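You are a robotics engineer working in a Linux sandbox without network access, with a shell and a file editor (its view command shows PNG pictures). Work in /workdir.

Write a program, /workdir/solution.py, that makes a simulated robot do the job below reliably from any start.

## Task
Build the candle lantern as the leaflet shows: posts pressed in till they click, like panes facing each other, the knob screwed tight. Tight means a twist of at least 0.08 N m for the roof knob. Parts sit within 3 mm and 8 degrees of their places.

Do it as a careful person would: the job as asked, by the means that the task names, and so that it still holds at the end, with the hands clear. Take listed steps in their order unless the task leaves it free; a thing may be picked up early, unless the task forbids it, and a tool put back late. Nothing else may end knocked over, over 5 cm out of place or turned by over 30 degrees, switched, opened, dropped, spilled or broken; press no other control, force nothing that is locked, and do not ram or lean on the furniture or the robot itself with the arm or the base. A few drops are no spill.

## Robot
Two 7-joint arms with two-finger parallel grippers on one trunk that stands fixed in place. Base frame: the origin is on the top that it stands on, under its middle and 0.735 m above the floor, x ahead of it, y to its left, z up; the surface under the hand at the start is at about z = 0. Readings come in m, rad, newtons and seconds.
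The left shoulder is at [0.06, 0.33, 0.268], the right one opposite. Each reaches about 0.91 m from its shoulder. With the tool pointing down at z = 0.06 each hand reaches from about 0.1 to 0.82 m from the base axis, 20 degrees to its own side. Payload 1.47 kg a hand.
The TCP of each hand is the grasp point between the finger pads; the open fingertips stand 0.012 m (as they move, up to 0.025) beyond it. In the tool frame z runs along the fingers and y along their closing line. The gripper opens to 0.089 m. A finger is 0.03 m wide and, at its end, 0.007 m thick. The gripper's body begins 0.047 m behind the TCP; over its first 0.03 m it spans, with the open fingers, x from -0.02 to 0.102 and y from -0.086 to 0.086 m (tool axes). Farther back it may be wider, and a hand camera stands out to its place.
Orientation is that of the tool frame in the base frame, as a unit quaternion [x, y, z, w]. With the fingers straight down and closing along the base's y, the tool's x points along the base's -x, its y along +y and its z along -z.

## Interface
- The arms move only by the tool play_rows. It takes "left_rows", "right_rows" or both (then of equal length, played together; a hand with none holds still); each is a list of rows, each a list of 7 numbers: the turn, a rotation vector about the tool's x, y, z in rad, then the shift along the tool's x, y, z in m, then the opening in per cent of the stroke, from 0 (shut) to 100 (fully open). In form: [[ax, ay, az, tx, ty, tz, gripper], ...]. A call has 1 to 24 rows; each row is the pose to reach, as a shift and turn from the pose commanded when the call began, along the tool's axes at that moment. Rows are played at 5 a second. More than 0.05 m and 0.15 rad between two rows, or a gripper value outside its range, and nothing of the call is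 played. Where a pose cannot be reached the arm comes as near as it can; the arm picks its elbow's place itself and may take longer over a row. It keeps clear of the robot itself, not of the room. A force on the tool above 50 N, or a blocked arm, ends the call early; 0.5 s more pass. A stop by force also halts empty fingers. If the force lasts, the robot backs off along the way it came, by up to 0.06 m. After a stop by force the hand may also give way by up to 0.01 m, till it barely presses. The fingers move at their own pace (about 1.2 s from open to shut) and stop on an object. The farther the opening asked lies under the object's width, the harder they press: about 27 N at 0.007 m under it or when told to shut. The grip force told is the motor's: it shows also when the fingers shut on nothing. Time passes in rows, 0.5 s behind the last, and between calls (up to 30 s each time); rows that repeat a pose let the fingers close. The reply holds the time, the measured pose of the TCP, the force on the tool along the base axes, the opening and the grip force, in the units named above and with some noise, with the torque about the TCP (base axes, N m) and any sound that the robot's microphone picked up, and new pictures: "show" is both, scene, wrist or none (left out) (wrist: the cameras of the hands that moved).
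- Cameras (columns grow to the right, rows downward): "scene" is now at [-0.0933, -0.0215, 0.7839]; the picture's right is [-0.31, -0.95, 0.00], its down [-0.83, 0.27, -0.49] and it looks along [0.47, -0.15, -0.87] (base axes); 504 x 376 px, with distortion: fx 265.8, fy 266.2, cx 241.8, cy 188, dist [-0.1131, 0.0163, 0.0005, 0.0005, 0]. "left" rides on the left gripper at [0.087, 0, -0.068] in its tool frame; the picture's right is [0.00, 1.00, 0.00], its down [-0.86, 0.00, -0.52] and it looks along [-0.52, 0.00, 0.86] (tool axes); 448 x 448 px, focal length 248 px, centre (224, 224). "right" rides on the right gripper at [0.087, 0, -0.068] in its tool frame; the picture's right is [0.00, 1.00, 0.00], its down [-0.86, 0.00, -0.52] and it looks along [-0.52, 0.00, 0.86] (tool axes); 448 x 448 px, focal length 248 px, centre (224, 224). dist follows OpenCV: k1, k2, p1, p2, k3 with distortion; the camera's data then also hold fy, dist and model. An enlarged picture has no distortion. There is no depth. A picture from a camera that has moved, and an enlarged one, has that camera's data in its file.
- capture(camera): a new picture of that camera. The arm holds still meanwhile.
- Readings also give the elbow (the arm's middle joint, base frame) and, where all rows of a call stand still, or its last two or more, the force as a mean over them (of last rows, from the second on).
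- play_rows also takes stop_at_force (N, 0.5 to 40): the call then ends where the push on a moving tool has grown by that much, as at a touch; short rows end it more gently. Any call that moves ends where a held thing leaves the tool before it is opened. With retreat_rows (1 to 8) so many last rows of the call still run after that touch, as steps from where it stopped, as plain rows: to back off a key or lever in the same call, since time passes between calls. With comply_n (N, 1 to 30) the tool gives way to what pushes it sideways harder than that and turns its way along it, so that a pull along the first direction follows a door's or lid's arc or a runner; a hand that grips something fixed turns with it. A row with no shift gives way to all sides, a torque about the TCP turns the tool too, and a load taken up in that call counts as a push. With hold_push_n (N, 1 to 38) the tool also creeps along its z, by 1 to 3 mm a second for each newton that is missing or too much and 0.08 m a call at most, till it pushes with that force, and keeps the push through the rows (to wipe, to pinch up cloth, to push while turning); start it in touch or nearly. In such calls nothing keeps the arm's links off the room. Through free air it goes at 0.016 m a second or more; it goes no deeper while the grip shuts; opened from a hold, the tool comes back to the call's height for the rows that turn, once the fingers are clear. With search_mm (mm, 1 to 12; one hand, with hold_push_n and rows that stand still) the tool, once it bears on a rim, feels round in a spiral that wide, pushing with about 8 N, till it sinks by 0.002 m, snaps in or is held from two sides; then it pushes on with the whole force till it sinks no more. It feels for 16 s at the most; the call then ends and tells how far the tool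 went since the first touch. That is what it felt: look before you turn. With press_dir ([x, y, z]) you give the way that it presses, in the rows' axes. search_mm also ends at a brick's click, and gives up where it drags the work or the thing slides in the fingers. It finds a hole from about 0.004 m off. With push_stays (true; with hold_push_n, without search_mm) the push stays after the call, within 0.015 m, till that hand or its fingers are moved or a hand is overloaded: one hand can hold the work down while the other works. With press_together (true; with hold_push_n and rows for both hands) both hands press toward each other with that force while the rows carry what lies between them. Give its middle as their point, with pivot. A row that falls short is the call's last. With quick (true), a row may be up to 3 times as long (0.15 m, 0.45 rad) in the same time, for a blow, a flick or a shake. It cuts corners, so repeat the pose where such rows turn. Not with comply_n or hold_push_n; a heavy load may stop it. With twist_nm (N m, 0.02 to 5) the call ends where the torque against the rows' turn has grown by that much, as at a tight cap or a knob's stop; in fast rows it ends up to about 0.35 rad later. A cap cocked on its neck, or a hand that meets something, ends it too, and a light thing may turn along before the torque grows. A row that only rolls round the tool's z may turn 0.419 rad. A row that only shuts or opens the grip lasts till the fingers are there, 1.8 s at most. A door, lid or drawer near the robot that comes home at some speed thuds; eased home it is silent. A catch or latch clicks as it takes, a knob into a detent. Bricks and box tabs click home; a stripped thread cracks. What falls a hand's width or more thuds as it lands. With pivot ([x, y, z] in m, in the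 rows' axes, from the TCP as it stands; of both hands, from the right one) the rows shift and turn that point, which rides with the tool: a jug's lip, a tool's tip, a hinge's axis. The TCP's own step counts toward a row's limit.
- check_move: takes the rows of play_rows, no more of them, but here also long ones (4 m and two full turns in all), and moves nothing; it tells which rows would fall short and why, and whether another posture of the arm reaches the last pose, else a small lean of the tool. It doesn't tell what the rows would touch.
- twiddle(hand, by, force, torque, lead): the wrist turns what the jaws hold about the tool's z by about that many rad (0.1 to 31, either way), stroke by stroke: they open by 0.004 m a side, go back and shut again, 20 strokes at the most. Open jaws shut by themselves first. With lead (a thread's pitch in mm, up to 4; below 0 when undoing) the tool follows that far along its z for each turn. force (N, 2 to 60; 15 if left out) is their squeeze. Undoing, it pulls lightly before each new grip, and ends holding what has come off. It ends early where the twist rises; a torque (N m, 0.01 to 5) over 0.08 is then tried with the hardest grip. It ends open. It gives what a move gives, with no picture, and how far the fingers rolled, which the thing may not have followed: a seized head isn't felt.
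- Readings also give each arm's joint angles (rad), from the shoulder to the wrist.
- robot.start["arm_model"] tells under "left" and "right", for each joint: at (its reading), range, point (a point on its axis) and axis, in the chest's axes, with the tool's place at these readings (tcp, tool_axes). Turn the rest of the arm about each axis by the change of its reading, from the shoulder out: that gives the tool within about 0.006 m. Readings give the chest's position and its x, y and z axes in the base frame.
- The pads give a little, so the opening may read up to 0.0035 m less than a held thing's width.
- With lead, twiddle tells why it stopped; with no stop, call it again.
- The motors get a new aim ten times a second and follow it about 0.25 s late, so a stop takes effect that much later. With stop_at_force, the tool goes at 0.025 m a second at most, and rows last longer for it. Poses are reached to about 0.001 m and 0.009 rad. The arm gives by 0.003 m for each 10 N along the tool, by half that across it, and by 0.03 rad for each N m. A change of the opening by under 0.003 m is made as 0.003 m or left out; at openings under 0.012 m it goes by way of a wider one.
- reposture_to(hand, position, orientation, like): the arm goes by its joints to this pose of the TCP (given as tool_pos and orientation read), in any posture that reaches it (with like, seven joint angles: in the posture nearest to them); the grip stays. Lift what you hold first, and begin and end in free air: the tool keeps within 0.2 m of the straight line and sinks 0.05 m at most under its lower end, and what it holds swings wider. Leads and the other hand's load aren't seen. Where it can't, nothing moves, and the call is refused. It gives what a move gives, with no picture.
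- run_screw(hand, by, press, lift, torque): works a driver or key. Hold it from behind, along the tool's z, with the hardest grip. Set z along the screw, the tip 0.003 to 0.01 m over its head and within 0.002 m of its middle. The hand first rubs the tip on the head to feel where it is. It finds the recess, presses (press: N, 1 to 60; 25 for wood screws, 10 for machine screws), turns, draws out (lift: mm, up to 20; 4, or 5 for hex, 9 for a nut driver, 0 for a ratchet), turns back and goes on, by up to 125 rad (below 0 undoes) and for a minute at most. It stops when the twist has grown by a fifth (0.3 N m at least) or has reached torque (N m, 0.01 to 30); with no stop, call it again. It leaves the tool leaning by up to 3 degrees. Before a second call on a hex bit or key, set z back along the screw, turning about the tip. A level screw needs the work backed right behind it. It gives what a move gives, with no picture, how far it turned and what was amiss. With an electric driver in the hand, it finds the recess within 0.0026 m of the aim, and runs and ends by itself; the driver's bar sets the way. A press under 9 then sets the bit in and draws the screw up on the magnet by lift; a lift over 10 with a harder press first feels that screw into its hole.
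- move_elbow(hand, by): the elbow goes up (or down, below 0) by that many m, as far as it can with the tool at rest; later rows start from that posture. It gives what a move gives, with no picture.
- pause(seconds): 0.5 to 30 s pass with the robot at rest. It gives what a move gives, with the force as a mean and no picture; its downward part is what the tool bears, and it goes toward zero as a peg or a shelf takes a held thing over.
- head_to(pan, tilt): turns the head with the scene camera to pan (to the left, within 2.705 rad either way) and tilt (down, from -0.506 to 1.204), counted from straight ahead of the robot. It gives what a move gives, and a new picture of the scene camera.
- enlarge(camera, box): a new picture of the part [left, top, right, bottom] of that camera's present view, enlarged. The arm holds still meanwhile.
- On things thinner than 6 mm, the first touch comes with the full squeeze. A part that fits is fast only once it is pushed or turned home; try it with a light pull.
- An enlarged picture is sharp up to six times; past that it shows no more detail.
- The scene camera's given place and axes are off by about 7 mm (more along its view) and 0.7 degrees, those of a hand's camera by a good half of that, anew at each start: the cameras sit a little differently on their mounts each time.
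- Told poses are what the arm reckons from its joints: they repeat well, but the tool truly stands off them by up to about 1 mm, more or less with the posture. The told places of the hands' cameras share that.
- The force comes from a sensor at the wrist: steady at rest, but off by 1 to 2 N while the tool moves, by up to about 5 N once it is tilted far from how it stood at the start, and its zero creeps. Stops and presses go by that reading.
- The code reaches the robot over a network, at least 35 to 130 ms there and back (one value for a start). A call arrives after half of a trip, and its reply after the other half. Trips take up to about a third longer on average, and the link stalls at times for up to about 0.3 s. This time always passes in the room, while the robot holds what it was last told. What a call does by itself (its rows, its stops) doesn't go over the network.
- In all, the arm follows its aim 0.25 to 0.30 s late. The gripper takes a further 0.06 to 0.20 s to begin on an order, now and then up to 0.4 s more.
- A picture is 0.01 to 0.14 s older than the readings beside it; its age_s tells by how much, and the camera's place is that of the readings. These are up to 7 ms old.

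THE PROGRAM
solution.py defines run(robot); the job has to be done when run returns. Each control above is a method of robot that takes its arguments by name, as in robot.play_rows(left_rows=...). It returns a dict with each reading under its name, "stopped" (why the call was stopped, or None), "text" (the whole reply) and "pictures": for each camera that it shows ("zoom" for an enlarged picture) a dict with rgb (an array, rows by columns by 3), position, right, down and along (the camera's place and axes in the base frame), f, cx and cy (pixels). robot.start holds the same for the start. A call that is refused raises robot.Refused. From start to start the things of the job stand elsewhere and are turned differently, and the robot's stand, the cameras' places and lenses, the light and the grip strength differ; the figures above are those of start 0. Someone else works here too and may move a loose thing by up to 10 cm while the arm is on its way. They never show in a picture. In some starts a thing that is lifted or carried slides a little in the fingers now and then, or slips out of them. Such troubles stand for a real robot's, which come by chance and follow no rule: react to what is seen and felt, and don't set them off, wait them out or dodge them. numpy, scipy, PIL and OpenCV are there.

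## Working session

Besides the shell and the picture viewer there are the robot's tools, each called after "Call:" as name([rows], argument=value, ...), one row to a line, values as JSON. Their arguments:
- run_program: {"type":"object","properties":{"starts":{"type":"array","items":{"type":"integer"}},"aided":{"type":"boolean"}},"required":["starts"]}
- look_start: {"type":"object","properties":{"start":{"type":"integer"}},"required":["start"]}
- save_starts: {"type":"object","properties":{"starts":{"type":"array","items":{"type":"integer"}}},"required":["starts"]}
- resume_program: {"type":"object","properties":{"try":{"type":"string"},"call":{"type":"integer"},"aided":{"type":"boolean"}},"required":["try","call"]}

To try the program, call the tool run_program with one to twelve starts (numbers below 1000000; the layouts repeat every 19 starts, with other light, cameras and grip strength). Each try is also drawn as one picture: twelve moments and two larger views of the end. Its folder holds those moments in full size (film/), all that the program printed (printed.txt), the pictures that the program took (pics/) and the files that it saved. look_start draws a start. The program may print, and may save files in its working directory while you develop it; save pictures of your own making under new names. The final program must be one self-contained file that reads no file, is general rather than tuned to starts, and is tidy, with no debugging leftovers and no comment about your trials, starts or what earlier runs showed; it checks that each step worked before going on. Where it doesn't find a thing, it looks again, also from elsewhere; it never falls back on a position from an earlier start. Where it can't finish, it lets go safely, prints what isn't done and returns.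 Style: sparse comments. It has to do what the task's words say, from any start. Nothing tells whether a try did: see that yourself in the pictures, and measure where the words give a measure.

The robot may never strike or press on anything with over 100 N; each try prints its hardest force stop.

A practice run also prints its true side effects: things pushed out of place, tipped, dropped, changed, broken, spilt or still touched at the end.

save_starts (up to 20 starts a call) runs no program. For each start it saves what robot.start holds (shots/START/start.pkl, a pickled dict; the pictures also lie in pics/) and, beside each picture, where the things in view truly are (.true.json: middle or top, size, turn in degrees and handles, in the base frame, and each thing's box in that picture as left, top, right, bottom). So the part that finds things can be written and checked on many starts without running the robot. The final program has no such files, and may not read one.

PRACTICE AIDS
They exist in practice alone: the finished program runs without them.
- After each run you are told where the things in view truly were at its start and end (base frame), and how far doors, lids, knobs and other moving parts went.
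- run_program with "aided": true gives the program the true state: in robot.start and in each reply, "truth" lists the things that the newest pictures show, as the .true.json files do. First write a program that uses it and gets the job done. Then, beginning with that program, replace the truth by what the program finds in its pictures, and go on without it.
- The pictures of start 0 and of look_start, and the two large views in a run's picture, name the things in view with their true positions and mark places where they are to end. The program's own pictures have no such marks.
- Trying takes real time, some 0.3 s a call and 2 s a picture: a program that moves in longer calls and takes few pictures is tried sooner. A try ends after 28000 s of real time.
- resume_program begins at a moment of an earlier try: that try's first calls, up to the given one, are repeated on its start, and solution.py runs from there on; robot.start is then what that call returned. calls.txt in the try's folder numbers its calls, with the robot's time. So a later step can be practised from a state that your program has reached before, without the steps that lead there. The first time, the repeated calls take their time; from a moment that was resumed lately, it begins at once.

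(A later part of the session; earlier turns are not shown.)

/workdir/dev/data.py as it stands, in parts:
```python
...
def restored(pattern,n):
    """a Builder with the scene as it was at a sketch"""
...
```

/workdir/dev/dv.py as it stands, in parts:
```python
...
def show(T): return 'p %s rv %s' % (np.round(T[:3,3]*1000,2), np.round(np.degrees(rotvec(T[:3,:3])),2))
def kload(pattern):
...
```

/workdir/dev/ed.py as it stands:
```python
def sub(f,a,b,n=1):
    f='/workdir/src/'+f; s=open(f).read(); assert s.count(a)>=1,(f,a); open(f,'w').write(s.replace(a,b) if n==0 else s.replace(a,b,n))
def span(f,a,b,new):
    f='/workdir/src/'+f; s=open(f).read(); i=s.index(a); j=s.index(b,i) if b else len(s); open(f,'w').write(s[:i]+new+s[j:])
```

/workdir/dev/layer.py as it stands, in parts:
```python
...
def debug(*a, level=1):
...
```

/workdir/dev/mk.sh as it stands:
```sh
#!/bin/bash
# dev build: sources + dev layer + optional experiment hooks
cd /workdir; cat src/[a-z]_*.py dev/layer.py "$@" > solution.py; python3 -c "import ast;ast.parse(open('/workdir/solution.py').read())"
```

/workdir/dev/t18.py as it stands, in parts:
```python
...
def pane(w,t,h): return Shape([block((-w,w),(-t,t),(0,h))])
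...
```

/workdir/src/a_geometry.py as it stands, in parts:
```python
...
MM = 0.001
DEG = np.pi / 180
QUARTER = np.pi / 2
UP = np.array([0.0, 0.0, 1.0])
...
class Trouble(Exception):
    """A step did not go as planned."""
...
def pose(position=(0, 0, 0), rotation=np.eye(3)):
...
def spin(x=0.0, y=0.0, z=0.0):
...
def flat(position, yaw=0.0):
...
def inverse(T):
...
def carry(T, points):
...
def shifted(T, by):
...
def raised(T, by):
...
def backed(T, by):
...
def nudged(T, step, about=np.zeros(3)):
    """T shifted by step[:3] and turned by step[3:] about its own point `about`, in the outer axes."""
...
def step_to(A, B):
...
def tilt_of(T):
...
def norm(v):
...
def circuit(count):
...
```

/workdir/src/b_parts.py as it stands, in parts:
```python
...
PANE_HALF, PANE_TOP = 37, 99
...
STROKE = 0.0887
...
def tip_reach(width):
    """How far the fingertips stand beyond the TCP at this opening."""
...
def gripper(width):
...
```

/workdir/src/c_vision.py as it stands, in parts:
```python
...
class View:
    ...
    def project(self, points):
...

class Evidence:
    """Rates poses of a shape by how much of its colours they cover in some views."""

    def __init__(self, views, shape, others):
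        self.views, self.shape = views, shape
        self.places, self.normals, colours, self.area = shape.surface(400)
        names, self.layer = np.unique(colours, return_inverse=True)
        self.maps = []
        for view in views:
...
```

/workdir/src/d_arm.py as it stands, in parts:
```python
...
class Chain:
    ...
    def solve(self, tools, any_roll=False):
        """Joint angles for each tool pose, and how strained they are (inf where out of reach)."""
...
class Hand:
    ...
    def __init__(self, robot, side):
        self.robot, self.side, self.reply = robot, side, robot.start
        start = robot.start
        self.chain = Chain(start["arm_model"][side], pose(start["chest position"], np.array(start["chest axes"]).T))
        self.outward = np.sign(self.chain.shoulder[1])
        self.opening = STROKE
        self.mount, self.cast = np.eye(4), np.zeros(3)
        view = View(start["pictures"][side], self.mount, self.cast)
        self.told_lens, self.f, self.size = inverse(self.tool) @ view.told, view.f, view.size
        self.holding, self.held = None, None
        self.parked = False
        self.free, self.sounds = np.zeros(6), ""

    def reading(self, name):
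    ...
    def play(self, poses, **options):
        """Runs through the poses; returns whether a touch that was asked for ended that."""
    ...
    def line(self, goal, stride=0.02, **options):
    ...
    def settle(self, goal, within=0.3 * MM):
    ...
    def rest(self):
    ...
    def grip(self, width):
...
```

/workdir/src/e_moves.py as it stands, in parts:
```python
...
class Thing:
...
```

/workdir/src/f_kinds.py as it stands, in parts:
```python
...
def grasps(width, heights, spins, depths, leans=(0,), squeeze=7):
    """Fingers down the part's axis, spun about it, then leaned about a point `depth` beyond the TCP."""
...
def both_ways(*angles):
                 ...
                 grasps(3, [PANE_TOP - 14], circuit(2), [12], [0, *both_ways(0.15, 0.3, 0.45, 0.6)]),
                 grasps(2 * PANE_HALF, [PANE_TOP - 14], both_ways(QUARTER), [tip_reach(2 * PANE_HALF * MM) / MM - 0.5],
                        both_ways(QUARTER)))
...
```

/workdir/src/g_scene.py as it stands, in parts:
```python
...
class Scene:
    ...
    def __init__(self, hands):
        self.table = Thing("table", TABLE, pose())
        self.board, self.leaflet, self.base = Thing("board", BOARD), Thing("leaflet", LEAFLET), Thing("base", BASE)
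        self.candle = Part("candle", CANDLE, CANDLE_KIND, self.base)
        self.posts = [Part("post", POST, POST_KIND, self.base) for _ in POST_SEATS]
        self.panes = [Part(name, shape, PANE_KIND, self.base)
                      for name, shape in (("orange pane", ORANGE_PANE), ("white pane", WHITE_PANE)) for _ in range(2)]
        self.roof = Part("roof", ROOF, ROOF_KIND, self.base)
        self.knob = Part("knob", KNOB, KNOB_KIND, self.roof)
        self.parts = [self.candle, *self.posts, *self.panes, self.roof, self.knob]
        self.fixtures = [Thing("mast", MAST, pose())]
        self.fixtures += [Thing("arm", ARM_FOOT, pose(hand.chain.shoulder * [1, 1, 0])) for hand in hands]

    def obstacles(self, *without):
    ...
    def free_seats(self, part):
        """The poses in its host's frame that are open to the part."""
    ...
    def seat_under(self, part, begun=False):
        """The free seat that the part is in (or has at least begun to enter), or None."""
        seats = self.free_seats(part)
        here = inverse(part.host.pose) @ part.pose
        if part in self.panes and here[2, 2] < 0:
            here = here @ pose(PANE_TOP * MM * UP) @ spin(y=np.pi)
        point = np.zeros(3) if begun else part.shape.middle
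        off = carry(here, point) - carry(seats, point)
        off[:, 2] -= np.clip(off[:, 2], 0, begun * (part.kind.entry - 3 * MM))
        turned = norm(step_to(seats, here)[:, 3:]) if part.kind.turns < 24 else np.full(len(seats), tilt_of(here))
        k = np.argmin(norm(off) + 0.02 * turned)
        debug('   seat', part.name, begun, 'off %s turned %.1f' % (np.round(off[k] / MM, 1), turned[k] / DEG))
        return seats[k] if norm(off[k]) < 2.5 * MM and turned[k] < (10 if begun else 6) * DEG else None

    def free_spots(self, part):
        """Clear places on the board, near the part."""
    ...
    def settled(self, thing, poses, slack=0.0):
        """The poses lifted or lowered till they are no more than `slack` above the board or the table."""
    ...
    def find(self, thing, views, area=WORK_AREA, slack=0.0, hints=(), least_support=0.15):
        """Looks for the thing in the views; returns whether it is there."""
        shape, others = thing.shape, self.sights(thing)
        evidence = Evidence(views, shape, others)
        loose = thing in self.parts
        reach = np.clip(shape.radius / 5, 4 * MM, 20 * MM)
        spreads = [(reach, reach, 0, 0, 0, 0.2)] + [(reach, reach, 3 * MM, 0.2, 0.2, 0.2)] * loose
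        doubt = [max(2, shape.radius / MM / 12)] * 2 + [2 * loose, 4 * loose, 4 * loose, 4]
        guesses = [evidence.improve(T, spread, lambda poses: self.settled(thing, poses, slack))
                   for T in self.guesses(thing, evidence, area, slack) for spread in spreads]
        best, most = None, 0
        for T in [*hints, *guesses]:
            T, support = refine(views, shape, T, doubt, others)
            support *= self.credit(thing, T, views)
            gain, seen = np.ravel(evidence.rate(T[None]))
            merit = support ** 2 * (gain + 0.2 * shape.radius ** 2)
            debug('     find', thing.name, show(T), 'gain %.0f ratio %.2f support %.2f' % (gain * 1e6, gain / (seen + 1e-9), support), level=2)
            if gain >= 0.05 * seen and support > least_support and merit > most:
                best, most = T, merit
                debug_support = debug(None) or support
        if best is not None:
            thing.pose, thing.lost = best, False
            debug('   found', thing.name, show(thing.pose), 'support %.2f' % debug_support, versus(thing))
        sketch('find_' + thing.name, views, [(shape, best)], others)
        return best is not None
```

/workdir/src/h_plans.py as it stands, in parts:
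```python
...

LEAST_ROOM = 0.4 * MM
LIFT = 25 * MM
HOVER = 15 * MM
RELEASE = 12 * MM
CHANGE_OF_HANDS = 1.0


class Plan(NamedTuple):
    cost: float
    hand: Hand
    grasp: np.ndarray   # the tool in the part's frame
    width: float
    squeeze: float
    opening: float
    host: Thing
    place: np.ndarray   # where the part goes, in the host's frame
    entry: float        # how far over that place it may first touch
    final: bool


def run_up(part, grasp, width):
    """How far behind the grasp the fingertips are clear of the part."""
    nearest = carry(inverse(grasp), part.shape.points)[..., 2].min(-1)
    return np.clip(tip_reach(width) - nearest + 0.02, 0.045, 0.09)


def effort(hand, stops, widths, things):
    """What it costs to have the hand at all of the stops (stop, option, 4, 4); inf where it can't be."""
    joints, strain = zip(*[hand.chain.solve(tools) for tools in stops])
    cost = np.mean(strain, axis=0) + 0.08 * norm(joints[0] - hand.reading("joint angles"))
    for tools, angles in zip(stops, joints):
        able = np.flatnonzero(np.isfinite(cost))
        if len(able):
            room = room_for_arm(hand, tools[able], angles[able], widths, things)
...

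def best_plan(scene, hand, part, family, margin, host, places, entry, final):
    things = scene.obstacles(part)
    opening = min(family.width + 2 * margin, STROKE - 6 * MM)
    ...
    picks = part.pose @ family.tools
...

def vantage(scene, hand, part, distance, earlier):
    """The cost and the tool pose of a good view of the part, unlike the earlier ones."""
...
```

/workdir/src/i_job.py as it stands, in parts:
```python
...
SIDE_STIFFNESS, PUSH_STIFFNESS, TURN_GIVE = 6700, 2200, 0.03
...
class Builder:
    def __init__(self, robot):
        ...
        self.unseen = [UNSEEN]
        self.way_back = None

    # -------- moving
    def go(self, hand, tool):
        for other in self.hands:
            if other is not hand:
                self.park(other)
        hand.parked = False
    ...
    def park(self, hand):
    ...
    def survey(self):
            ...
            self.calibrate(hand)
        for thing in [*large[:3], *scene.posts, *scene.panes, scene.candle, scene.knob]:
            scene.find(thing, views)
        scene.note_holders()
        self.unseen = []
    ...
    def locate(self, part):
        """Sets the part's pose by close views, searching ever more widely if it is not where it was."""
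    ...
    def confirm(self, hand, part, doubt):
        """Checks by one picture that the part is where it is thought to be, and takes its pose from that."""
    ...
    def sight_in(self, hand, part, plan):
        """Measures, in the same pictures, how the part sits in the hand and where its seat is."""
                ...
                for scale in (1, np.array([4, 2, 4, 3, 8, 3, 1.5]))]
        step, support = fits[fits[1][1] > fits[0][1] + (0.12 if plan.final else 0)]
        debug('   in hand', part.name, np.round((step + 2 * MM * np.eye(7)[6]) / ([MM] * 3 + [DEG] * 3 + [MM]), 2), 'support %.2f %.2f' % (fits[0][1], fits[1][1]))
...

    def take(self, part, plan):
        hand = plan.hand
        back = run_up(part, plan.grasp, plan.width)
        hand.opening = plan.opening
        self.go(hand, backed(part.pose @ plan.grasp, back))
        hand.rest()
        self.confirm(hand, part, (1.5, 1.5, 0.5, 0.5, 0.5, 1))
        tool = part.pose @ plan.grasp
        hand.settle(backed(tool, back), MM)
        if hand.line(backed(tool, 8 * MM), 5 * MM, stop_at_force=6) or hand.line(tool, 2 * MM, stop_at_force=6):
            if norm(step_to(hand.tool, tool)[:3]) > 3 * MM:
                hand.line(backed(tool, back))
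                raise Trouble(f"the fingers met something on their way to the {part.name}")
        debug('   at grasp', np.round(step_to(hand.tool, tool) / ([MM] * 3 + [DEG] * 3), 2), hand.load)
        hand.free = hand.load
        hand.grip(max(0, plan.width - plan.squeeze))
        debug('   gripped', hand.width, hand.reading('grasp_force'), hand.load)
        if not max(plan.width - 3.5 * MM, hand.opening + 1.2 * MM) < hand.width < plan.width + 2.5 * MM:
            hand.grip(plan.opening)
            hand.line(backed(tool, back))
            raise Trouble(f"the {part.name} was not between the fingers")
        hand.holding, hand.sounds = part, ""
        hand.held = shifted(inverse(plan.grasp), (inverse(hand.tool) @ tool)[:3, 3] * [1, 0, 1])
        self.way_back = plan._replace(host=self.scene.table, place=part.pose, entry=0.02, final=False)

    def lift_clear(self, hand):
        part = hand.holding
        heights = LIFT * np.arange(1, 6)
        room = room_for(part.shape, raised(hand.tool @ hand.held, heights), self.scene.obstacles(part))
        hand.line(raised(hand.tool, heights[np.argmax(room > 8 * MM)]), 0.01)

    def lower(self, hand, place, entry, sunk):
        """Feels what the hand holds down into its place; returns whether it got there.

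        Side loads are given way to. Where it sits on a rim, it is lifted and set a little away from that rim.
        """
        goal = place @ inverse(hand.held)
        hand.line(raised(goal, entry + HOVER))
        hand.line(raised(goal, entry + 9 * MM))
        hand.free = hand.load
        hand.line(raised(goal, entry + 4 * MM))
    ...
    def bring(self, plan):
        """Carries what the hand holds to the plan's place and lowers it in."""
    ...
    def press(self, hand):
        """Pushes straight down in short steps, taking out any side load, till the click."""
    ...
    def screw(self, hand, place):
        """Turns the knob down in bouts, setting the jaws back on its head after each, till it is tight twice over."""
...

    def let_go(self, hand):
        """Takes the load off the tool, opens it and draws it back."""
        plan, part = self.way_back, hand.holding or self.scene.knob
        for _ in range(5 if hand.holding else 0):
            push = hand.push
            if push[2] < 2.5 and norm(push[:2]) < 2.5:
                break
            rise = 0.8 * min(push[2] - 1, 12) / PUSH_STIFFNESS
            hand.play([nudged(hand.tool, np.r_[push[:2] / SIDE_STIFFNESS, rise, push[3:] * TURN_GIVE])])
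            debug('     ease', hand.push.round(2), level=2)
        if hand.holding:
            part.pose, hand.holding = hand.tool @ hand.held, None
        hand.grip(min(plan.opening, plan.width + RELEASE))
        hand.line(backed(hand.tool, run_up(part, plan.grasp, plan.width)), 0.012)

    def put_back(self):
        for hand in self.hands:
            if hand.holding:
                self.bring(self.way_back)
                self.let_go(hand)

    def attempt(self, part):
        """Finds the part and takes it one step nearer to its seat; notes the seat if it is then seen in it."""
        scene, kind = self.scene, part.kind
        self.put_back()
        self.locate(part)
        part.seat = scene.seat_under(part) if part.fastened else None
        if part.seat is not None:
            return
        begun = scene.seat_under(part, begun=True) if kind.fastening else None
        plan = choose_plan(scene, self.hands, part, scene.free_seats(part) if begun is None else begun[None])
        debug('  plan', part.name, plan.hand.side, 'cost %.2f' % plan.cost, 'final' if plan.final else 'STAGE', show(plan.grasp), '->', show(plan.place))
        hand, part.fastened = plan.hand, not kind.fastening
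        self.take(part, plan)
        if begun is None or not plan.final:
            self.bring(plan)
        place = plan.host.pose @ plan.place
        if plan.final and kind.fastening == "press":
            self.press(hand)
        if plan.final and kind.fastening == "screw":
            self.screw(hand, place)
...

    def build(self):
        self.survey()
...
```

View /workdir/v/a.png

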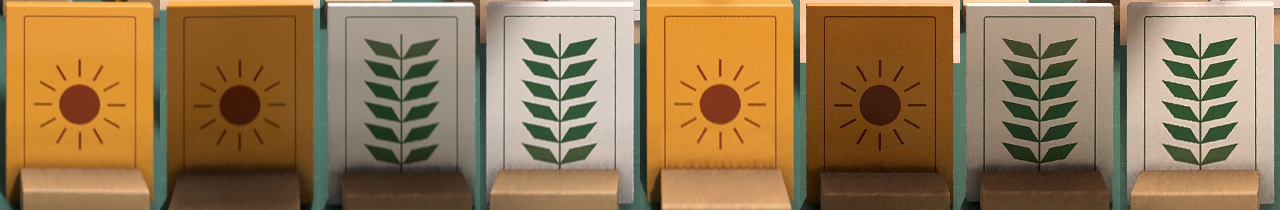

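```bash
cd /workdir/dev && python3 - <<'E'
from ed import *
f='h_plans.py'
span(f,"LEAST_ROOM =","def run_up",'''LEAST_ROOM = 0.4 * MM
LIFT = 25 * MM
HOVER = 15 * MM
RELEASE = 12 * MM
CHANGE_OF_HANDS = 1.0
FIT, SET_DOWN, HAND_OVER = "fit", "set down", "hand over"


class Way(NamedTuple):
    """Grasps and places to choose among."""
    aim: str
    hands: list
    family: Grasps
    host: Thing
    places: list        # in the host's frame
    entry: float = 0    # how far over its place the part may first touch


class Plan(NamedTuple):
    cost: float
    aim: str
    hand: Hand
    grasp: np.ndarray   # the tool in the part's frame
    width: float
    squeeze: float
    opening: float
    run_up: float
    host: Thing
    place: np.ndarray
    entry: float


''')
span(f,"def best_plan","def vantage",'''def best_plan(scene, hand, part, way, margin):
    family, places, things = way.family, np.array(way.places), scene.obstacles(part)
    opening = min(family.width + 2 * margin, STROKE - 6 * MM)
    back = run_up(part, family.tools, family.width)
    picks = part.pose @ family.tools
    stops = np.array([picks, backed(picks, back / 2), backed(picks, back), raised(picks, LIFT)])
    downward, costs = picks[:, 2, 2] < -0.2, np.full(len(picks), np.inf)
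    if downward.any():
        costs[downward] = family.costs[downward] + effort(hand, stops[:, downward], [family.width, opening], things)
    g, p = (index.ravel() for index in np.meshgrid(np.argsort(costs)[:40], np.arange(len(places))))
    g, p = g[np.isfinite(costs[g])], p[np.isfinite(costs[g])]
    if len(g) == 0:
        return None
    drops = way.host.pose @ places[p] @ family.tools[g]
    joints, strain = hand.chain.solve(drops)
    rough = costs[g] + strain + 0.08 * norm(joints - hand.chain.solve(picks)[0][g])
    if part in scene.posts:
        rough -= 0.5 * norm(drops[:, :2, 3] - hand.chain.shoulder[:2])
    if way.aim == HAND_OVER:
        rough[drops[:, 2, 2] > 0] = np.inf
    order = np.argsort(rough)[:np.isfinite(rough).sum()][:480]
    for first in range(0, len(order), 60):
        k = order[first:first + 60]
        stops = [drops[k], backed(drops[k], back[g[k]]), raised(drops[k], way.entry + HOVER)]
        total = rough[k] + effort(hand, stops, [family.width, min(opening, family.width + RELEASE)], things)
        if np.isfinite(total.min()):
            best = k[total.argmin()]
            return Plan(total.min() + CHANGE_OF_HANDS * hand.parked, way.aim, hand, family.tools[g[best]], family.width,
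                        family.squeeze, opening, back[g[best]], way.host, places[p[best]], way.entry)
    return None


def first_plan(scene, part, ways):
    for way, margin in ((way, margin) for way in ways if len(way.places) for margin in (10 * MM, 4 * MM)):
        plans = [best_plan(scene, hand, part, way, margin) for hand in way.hands]
        debug('   plans', way.aim, margin, [plan and round(float(plan.cost), 2) for plan in plans], level=2)
        if any(plans):
            return min(filter(None, plans), key=lambda plan: plan.cost)
    return None


def ways_onward(scene, hands, part, seats):
    """Ways to fit the part, then ways to get it upright."""
    kind = part.kind
    yield Way(FIT, hands, kind.upright, part.host, seats, kind.entry)
    if part in scene.panes:
        for hand in sorted(hands, key=lambda hand: norm(part.middle - hand.chain.shoulder)):
            offered = pose((0.42, hand.outward * 0.04, 0.25)) @ spin(x=hand.outward * np.pi / 4)
            yield Way(HAND_OVER, [hand], kind.fallen, scene.table, [offered, offered @ spin(z=np.pi)])
    elif part not in scene.posts:
        spots = [flat(spot, angle) for spot in scene.free_spots(part) for angle in circuit(8)]
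        yield Way(SET_DOWN, hands, kind.fallen, scene.table, spots)
    if kind.fastening:
        yield Way(SET_DOWN, hands, kind.fallen, part.host, seats, kind.entry)


def choose_plan(scene, hands, part, seats):
    """A way onward for the part; failing that, a way to a clear place from which there will be one."""
    plan = first_plan(scene, part, ways_onward(scene, hands, part, seats))
    if plan:
        return plan
    here, attitude = part.pose, shifted(part.pose, -part.middle)
    places = [scene.settled(part, flat(spot, a) @ attitude) for spot in scene.free_spots(part) for a in circuit(6)]
    families = (part.kind.upright, part.kind.fallen, *part.kind.spare)
    for _ in range(10):
        plan = first_plan(scene, part, [Way(SET_DOWN, hands, family, scene.table, places) for family in families])
        if plan is None:
            break
        part.pose = plan.place
        onward = first_plan(scene, part, ways_onward(scene, hands, part, seats))
        part.pose = here
        if onward:
            return plan
        places = [place for place in places if not np.allclose(place, plan.place)]
    raise Trouble(f"no hand can get at the {part.name}")


''')
f='f_kinds.py'
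span(f,"                 grasps(2 * PANE_HALF","ROOF_KIND",'''                 grasps(2 * PANE_HALF, [45, 30, 60, 18], both_ways(QUARTER),
                        tip_reach(2 * PANE_HALF * MM) / MM - np.array([10, 6, 3, 0]), both_ways(QUARTER), squeeze=5))
''')
f='g_scene.py'
sub(f,'''        if part in self.panes and here[2, 2] < 0:
            here = here @ pose(PANE_TOP * MM * UP) @ spin(y=np.pi)
''','')
sub(f,'''        if best is not None:
            thing.pose, thing.lost = best, False
''','''        if best is not None:
            if thing in self.panes and tilt_of(best) > 20 * DEG and hangs_down(views, best):
                best = best @ pose(PANE_TOP * MM * UP) @ spin(y=np.pi)
            thing.pose, thing.lost = self.settled(thing, best, np.inf), False
''')
sub('c_vision.py','''class Evidence:''','''def hangs_down(views, pane):
    """Whether the pose of a pane has it upside down: by the slant of its leaves if it has any, else by its tilt."""
    x, z = np.meshgrid(np.arange(-23.5, 24), np.arange(20.5, PANE_TOP - 20))
    face = carry(pane, MM * np.dstack([x, 0 * x, z]))
    slant, contrast = 0, 1e-9
    for view in views:
        up, across = np.gradient(cv2.remap(view.soft[..., 0].copy(), view.project(face).astype(np.float32), None,
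                                           cv2.INTER_LINEAR))
        slant, contrast = slant + (np.sign(x) * up * across).sum(), contrast + (up ** 2 + across ** 2).sum()
    debug('   slant %.2f' % (slant / contrast))
    return slant / contrast > 0.08 * pane[2, 2]


class Evidence:''')
sub('d_arm.py',"self.holding, self.held = None, None","self.holding, self.held, self.way_back = None, None, None")

f='i_job.py'
sub(f,"        self.way_back = None\n","")
sub(f,"            if other is not hand:\n","            if other is not hand and not other.holding:\n")
sub(f,'''        for thing in [*large[:3], *scene.posts, *scene.panes, scene.candle, scene.knob]:
            scene.find(thing, views)
''','''        for thing in [*large[:3], *scene.posts, *scene.panes, scene.candle, scene.knob]:
            scene.find(thing, views, hints=[] if thing.lost else [thing.pose])
''')
sub(f,"(0.12 if plan.final else 0)","(0.12 if plan.aim == FIT else 0)")
span(f,"    def take(self","    def lift_clear",'''    def take(self, part, plan):
        hand = plan.hand
        hand.opening = plan.opening
        self.go(hand, backed(part.pose @ plan.grasp, plan.run_up))
        hand.rest()
        self.confirm(hand, part, (1.5, 1.5, 0.5, 0.5, 0.5, 1))
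        tool = part.pose @ plan.grasp
        hand.settle(backed(tool, plan.run_up), MM)
        if hand.line(backed(tool, 8 * MM), 5 * MM, stop_at_force=6) or hand.line(tool, 2 * MM, stop_at_force=6):
            if norm(step_to(hand.tool, tool)[:3]) > 3 * MM:
                hand.line(backed(tool, plan.run_up))
                raise Trouble(f"the fingers met something on their way to the {part.name}")
        if plan.family_is_shallow:
            self.feel_for_top(hand, tool, plan)
        debug('   at grasp', np.round(step_to(hand.tool, tool) / ([MM] * 3 + [DEG] * 3), 2), hand.load)
        hand.free = hand.load
        hand.grip(max(0, plan.width - plan.squeeze))
        debug('   gripped', hand.width, hand.reading('grasp_force'), hand.load)
        if not max(plan.width - 3.5 * MM, hand.opening + 1.2 * MM) < hand.width < plan.width + 2.5 * MM:
            hand.grip(plan.opening)
            hand.line(backed(tool, plan.run_up))
            raise Trouble(f"the {part.name} was not between the fingers")
        hand.holding, hand.sounds = part, ""
        hand.held = shifted(inverse(plan.grasp), (inverse(hand.tool) @ tool)[:3, 3] * [1, 0, 1])
        hand.way_back = plan._replace(aim=SET_DOWN, host=self.scene.table, place=part.pose, entry=0.02)

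    def hand_over(self, plan, seats):
        """Holds the part up for the other hand to take; returns the plan by which that hand fits it."""
        scene, giver, part = self.scene, plan.hand, plan.hand.holding
        self.lift_clear(giver)
        self.go(giver, plan.place @ inverse(giver.held))
        giver.rest()
        self.sight_in(giver, part, plan)
        scene.fixtures.append(Thing("hand", gripper(giver.width), giver.tool))
        try:
            takers = [hand for hand in self.hands if hand is not giver]
            plan = first_plan(scene, part, [next(ways_onward(scene, takers, part, seats))])
            if plan is None:
                raise Trouble(f"the other hand cannot take the {part.name} over")
            self.take(part, plan)
        finally:
            scene.fixtures.pop()
        plan.hand.way_back, giver.holding = plan, None
        self.let_go(giver)
        self.park(giver)
        return plan

''')
sub(f,'''        if plan.family_is_shallow:
            self.feel_for_top(hand, tool, plan)
''','''        if part in self.scene.panes and plan.width > PANE_HALF * MM:
            growth = tip_reach(plan.width) - tip_reach(plan.opening)
            if hand.line(backed(tool, -growth - 5 * MM), MM, stop_at_force=3):
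                hand.line(backed(hand.tool, growth - MM))
''')
span(f,"    def let_go(self","    def build(self",'''    def let_go(self, hand):
        """Takes the load off the tool, opens it and draws it back."""
        if hand.holding:
            for _ in range(5):
                push = hand.push
                if push[2] < 2.5 and norm(push[:2]) < 2.5:
                    break
                rise = 0.8 * min(push[2] - 1, 12) / PUSH_STIFFNESS
                hand.play([nudged(hand.tool, np.r_[push[:2] / SIDE_STIFFNESS, rise, push[3:] * TURN_GIVE])])
                debug('     ease', hand.push.round(2), level=2)
            hand.holding.pose, hand.holding = hand.tool @ hand.held, None
        plan = hand.way_back
        hand.grip(min(plan.opening, plan.width + RELEASE))
        hand.line(backed(hand.tool, plan.run_up), 0.012)

    def put_back(self):
        for hand in self.hands:
            if hand.holding:
                self.bring(hand.way_back)
                self.let_go(hand)

    def attempt(self, part):
        """Finds the part and takes it one step nearer to its seat; notes the seat if it is then seen in it."""
        scene, kind = self.scene, part.kind
        self.put_back()
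        self.locate(part)
        part.seat = scene.seat_under(part) if part.fastened else None
        if part.seat is not None:
            return
        begun = scene.seat_under(part, begun=True) if kind.fastening else None
        seats = scene.free_seats(part) if begun is None else [begun]
        plan = choose_plan(scene, self.hands, part, seats)
        debug('  plan', part.name, plan.hand.side, 'cost %.2f' % plan.cost, 'final' if plan.aim == FIT else 'STAGE', show(plan.grasp), '->', plan.host.name, show(plan.place))
        part.fastened = not kind.fastening
        self.take(part, plan)
        if plan.aim == HAND_OVER:
            plan = self.hand_over(plan, seats)
        if begun is None or plan.aim != FIT:
            self.bring(plan)
        hand, place = plan.hand, plan.host.pose @ plan.place
        if plan.aim == FIT and kind.fastening == "press":
            self.press(hand)
        if plan.aim == FIT and kind.fastening == "screw":
            self.screw(hand, place)
        part.fastened |= plan.aim == FIT
        self.let_go(hand)
        part.pose = place
        if plan.aim == FIT:
            self.confirm(hand, part, (1, 1, 1, 0.7, 0.7, 0.7))
            part.seat = scene.seat_under(part)

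''')
sub('../dev/t15.py','p.final','p.aim')
E
cat > t27.py <<'E'
from data import *
import dv
for pat in ('015_start19/k*find_orange','015_start19/k*find_white','015_start37/k*find_orange','015_start37/k*find_white','015_start26/k*find_white','015_start30/k*find_white'):
    V,d=kload(pat); T=d['poses'][0]; print(hangs_down(V,T),end=' ')
b,V,d=restored('015_start19/k027',19); sc=b.scene; p=sc.panes[0]
for q in sc.posts: 
    if q.seat is None: q.seat=sc.free_seats(q)[0]; q.pose=sc.base.pose@q.seat
for xy,a in (((.66,-.03),0.3),((.7,-.2),2.),((.5,.1),1.5),((.36,-.1),4.),((.78,-.05),5.)):
    p.pose=sc.settled(p,flat((*xy,0.0),a)@spin(x=QUARTER)@pose(-p.shape.middle)); t=time.time()
    try: pl=choose_plan(sc,b.hands,p,sc.free_seats(p))
    except Trouble as e: print(e); continue
    print(pl.aim,pl.hand.side,round(pl.cost,2),show(pl.grasp),show(pl.place),round(time.time()-t,1))
    if pl.aim==HAND_OVER:
        p.pose=pl.place; sc.fixtures.append(Thing("hand", gripper(.074), pl.place@pl.grasp))
        q=first_plan(sc,p,[next(ways_onward(sc,[h for h in b.hands if h is not pl.hand],p,sc.free_seats(p)))]); sc.fixtures.pop()
        print('     taker',q and (q.hand.side,round(q.cost,2),show(q.grasp)), (pl.place@pl.grasp)[:3,2].round(2))
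E
python3 t27.py | cut -c1-200
```

```text
   slant -0.01
False    slant -0.32
False    slant -0.02
False    slant -0.32
False    slant -0.32
False    slant -0.32
False hand over right 6.4 p [ 0.   17.25 60.  ] rv [ 69.28 -69.28  69.28] p [420. -40. 250.] rv [ -0.    68.88 166.3 ] 0.2
     taker ('left', np.float64(3.73), 'p [-5.22  0.   95.81] rv [  0.   154.22   0.  ]') [ 0.    0.71 -0.71]
hand over right 5.94 p [ 0.   17.25 45.  ] rv [ 69.28 -69.28  69.28] p [420. -40. 250.] rv [ -0.    68.88 166.3 ] 0.1
     taker ('left', np.float64(3.28), 'p [-5.22  0.   95.81] rv [  0.   154.22   0.  ]') [ 0.    0.71 -0.71]
hand over left 6.38 p [ 0.   17.25 60.  ] rv [ 69.28 -69.28  69.28] p [420.  40. 250.] rv [45.  0.  0.] 0.2
     taker ('right', np.float64(2.59), 'p [-1.79  0.   96.87] rv [179.49  -0.    13.49]') [-0.   -0.71 -0.71]
hand over right 6.16 p [ 0.   17.25 45.  ] rv [ 69.28 -69.28  69.28] p [420. -40. 250.] rv [ -0.    68.88 166.3 ] 0.2
     taker ('left', np.float64(3.28), 'p [-5.22  0.   95.81] rv [  0.   154.22   0.  ]') [ 0.    0.71 -0.71]
no hand can get at the orange pane
```

```bash
cd /workdir && dev/mk.sh && (cd dev && python3 t15.py 8 | cut -c1-120 | head -3)
```

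```text
===== 8
candle [2.02 0.72] right 4.62 set down 0.0582 p [13.64 -3.65 30.63] rv [ -19.03 -144.56   -5.89] -> p [445.85  94.52   9
post [1.08 0.8 ] right 0.02 fit 0.038000000000000006 p [-0.  0. 75.] rv [  0. 180.   0.] -> p [-42.  42.   8.] rv [0. 0.
```

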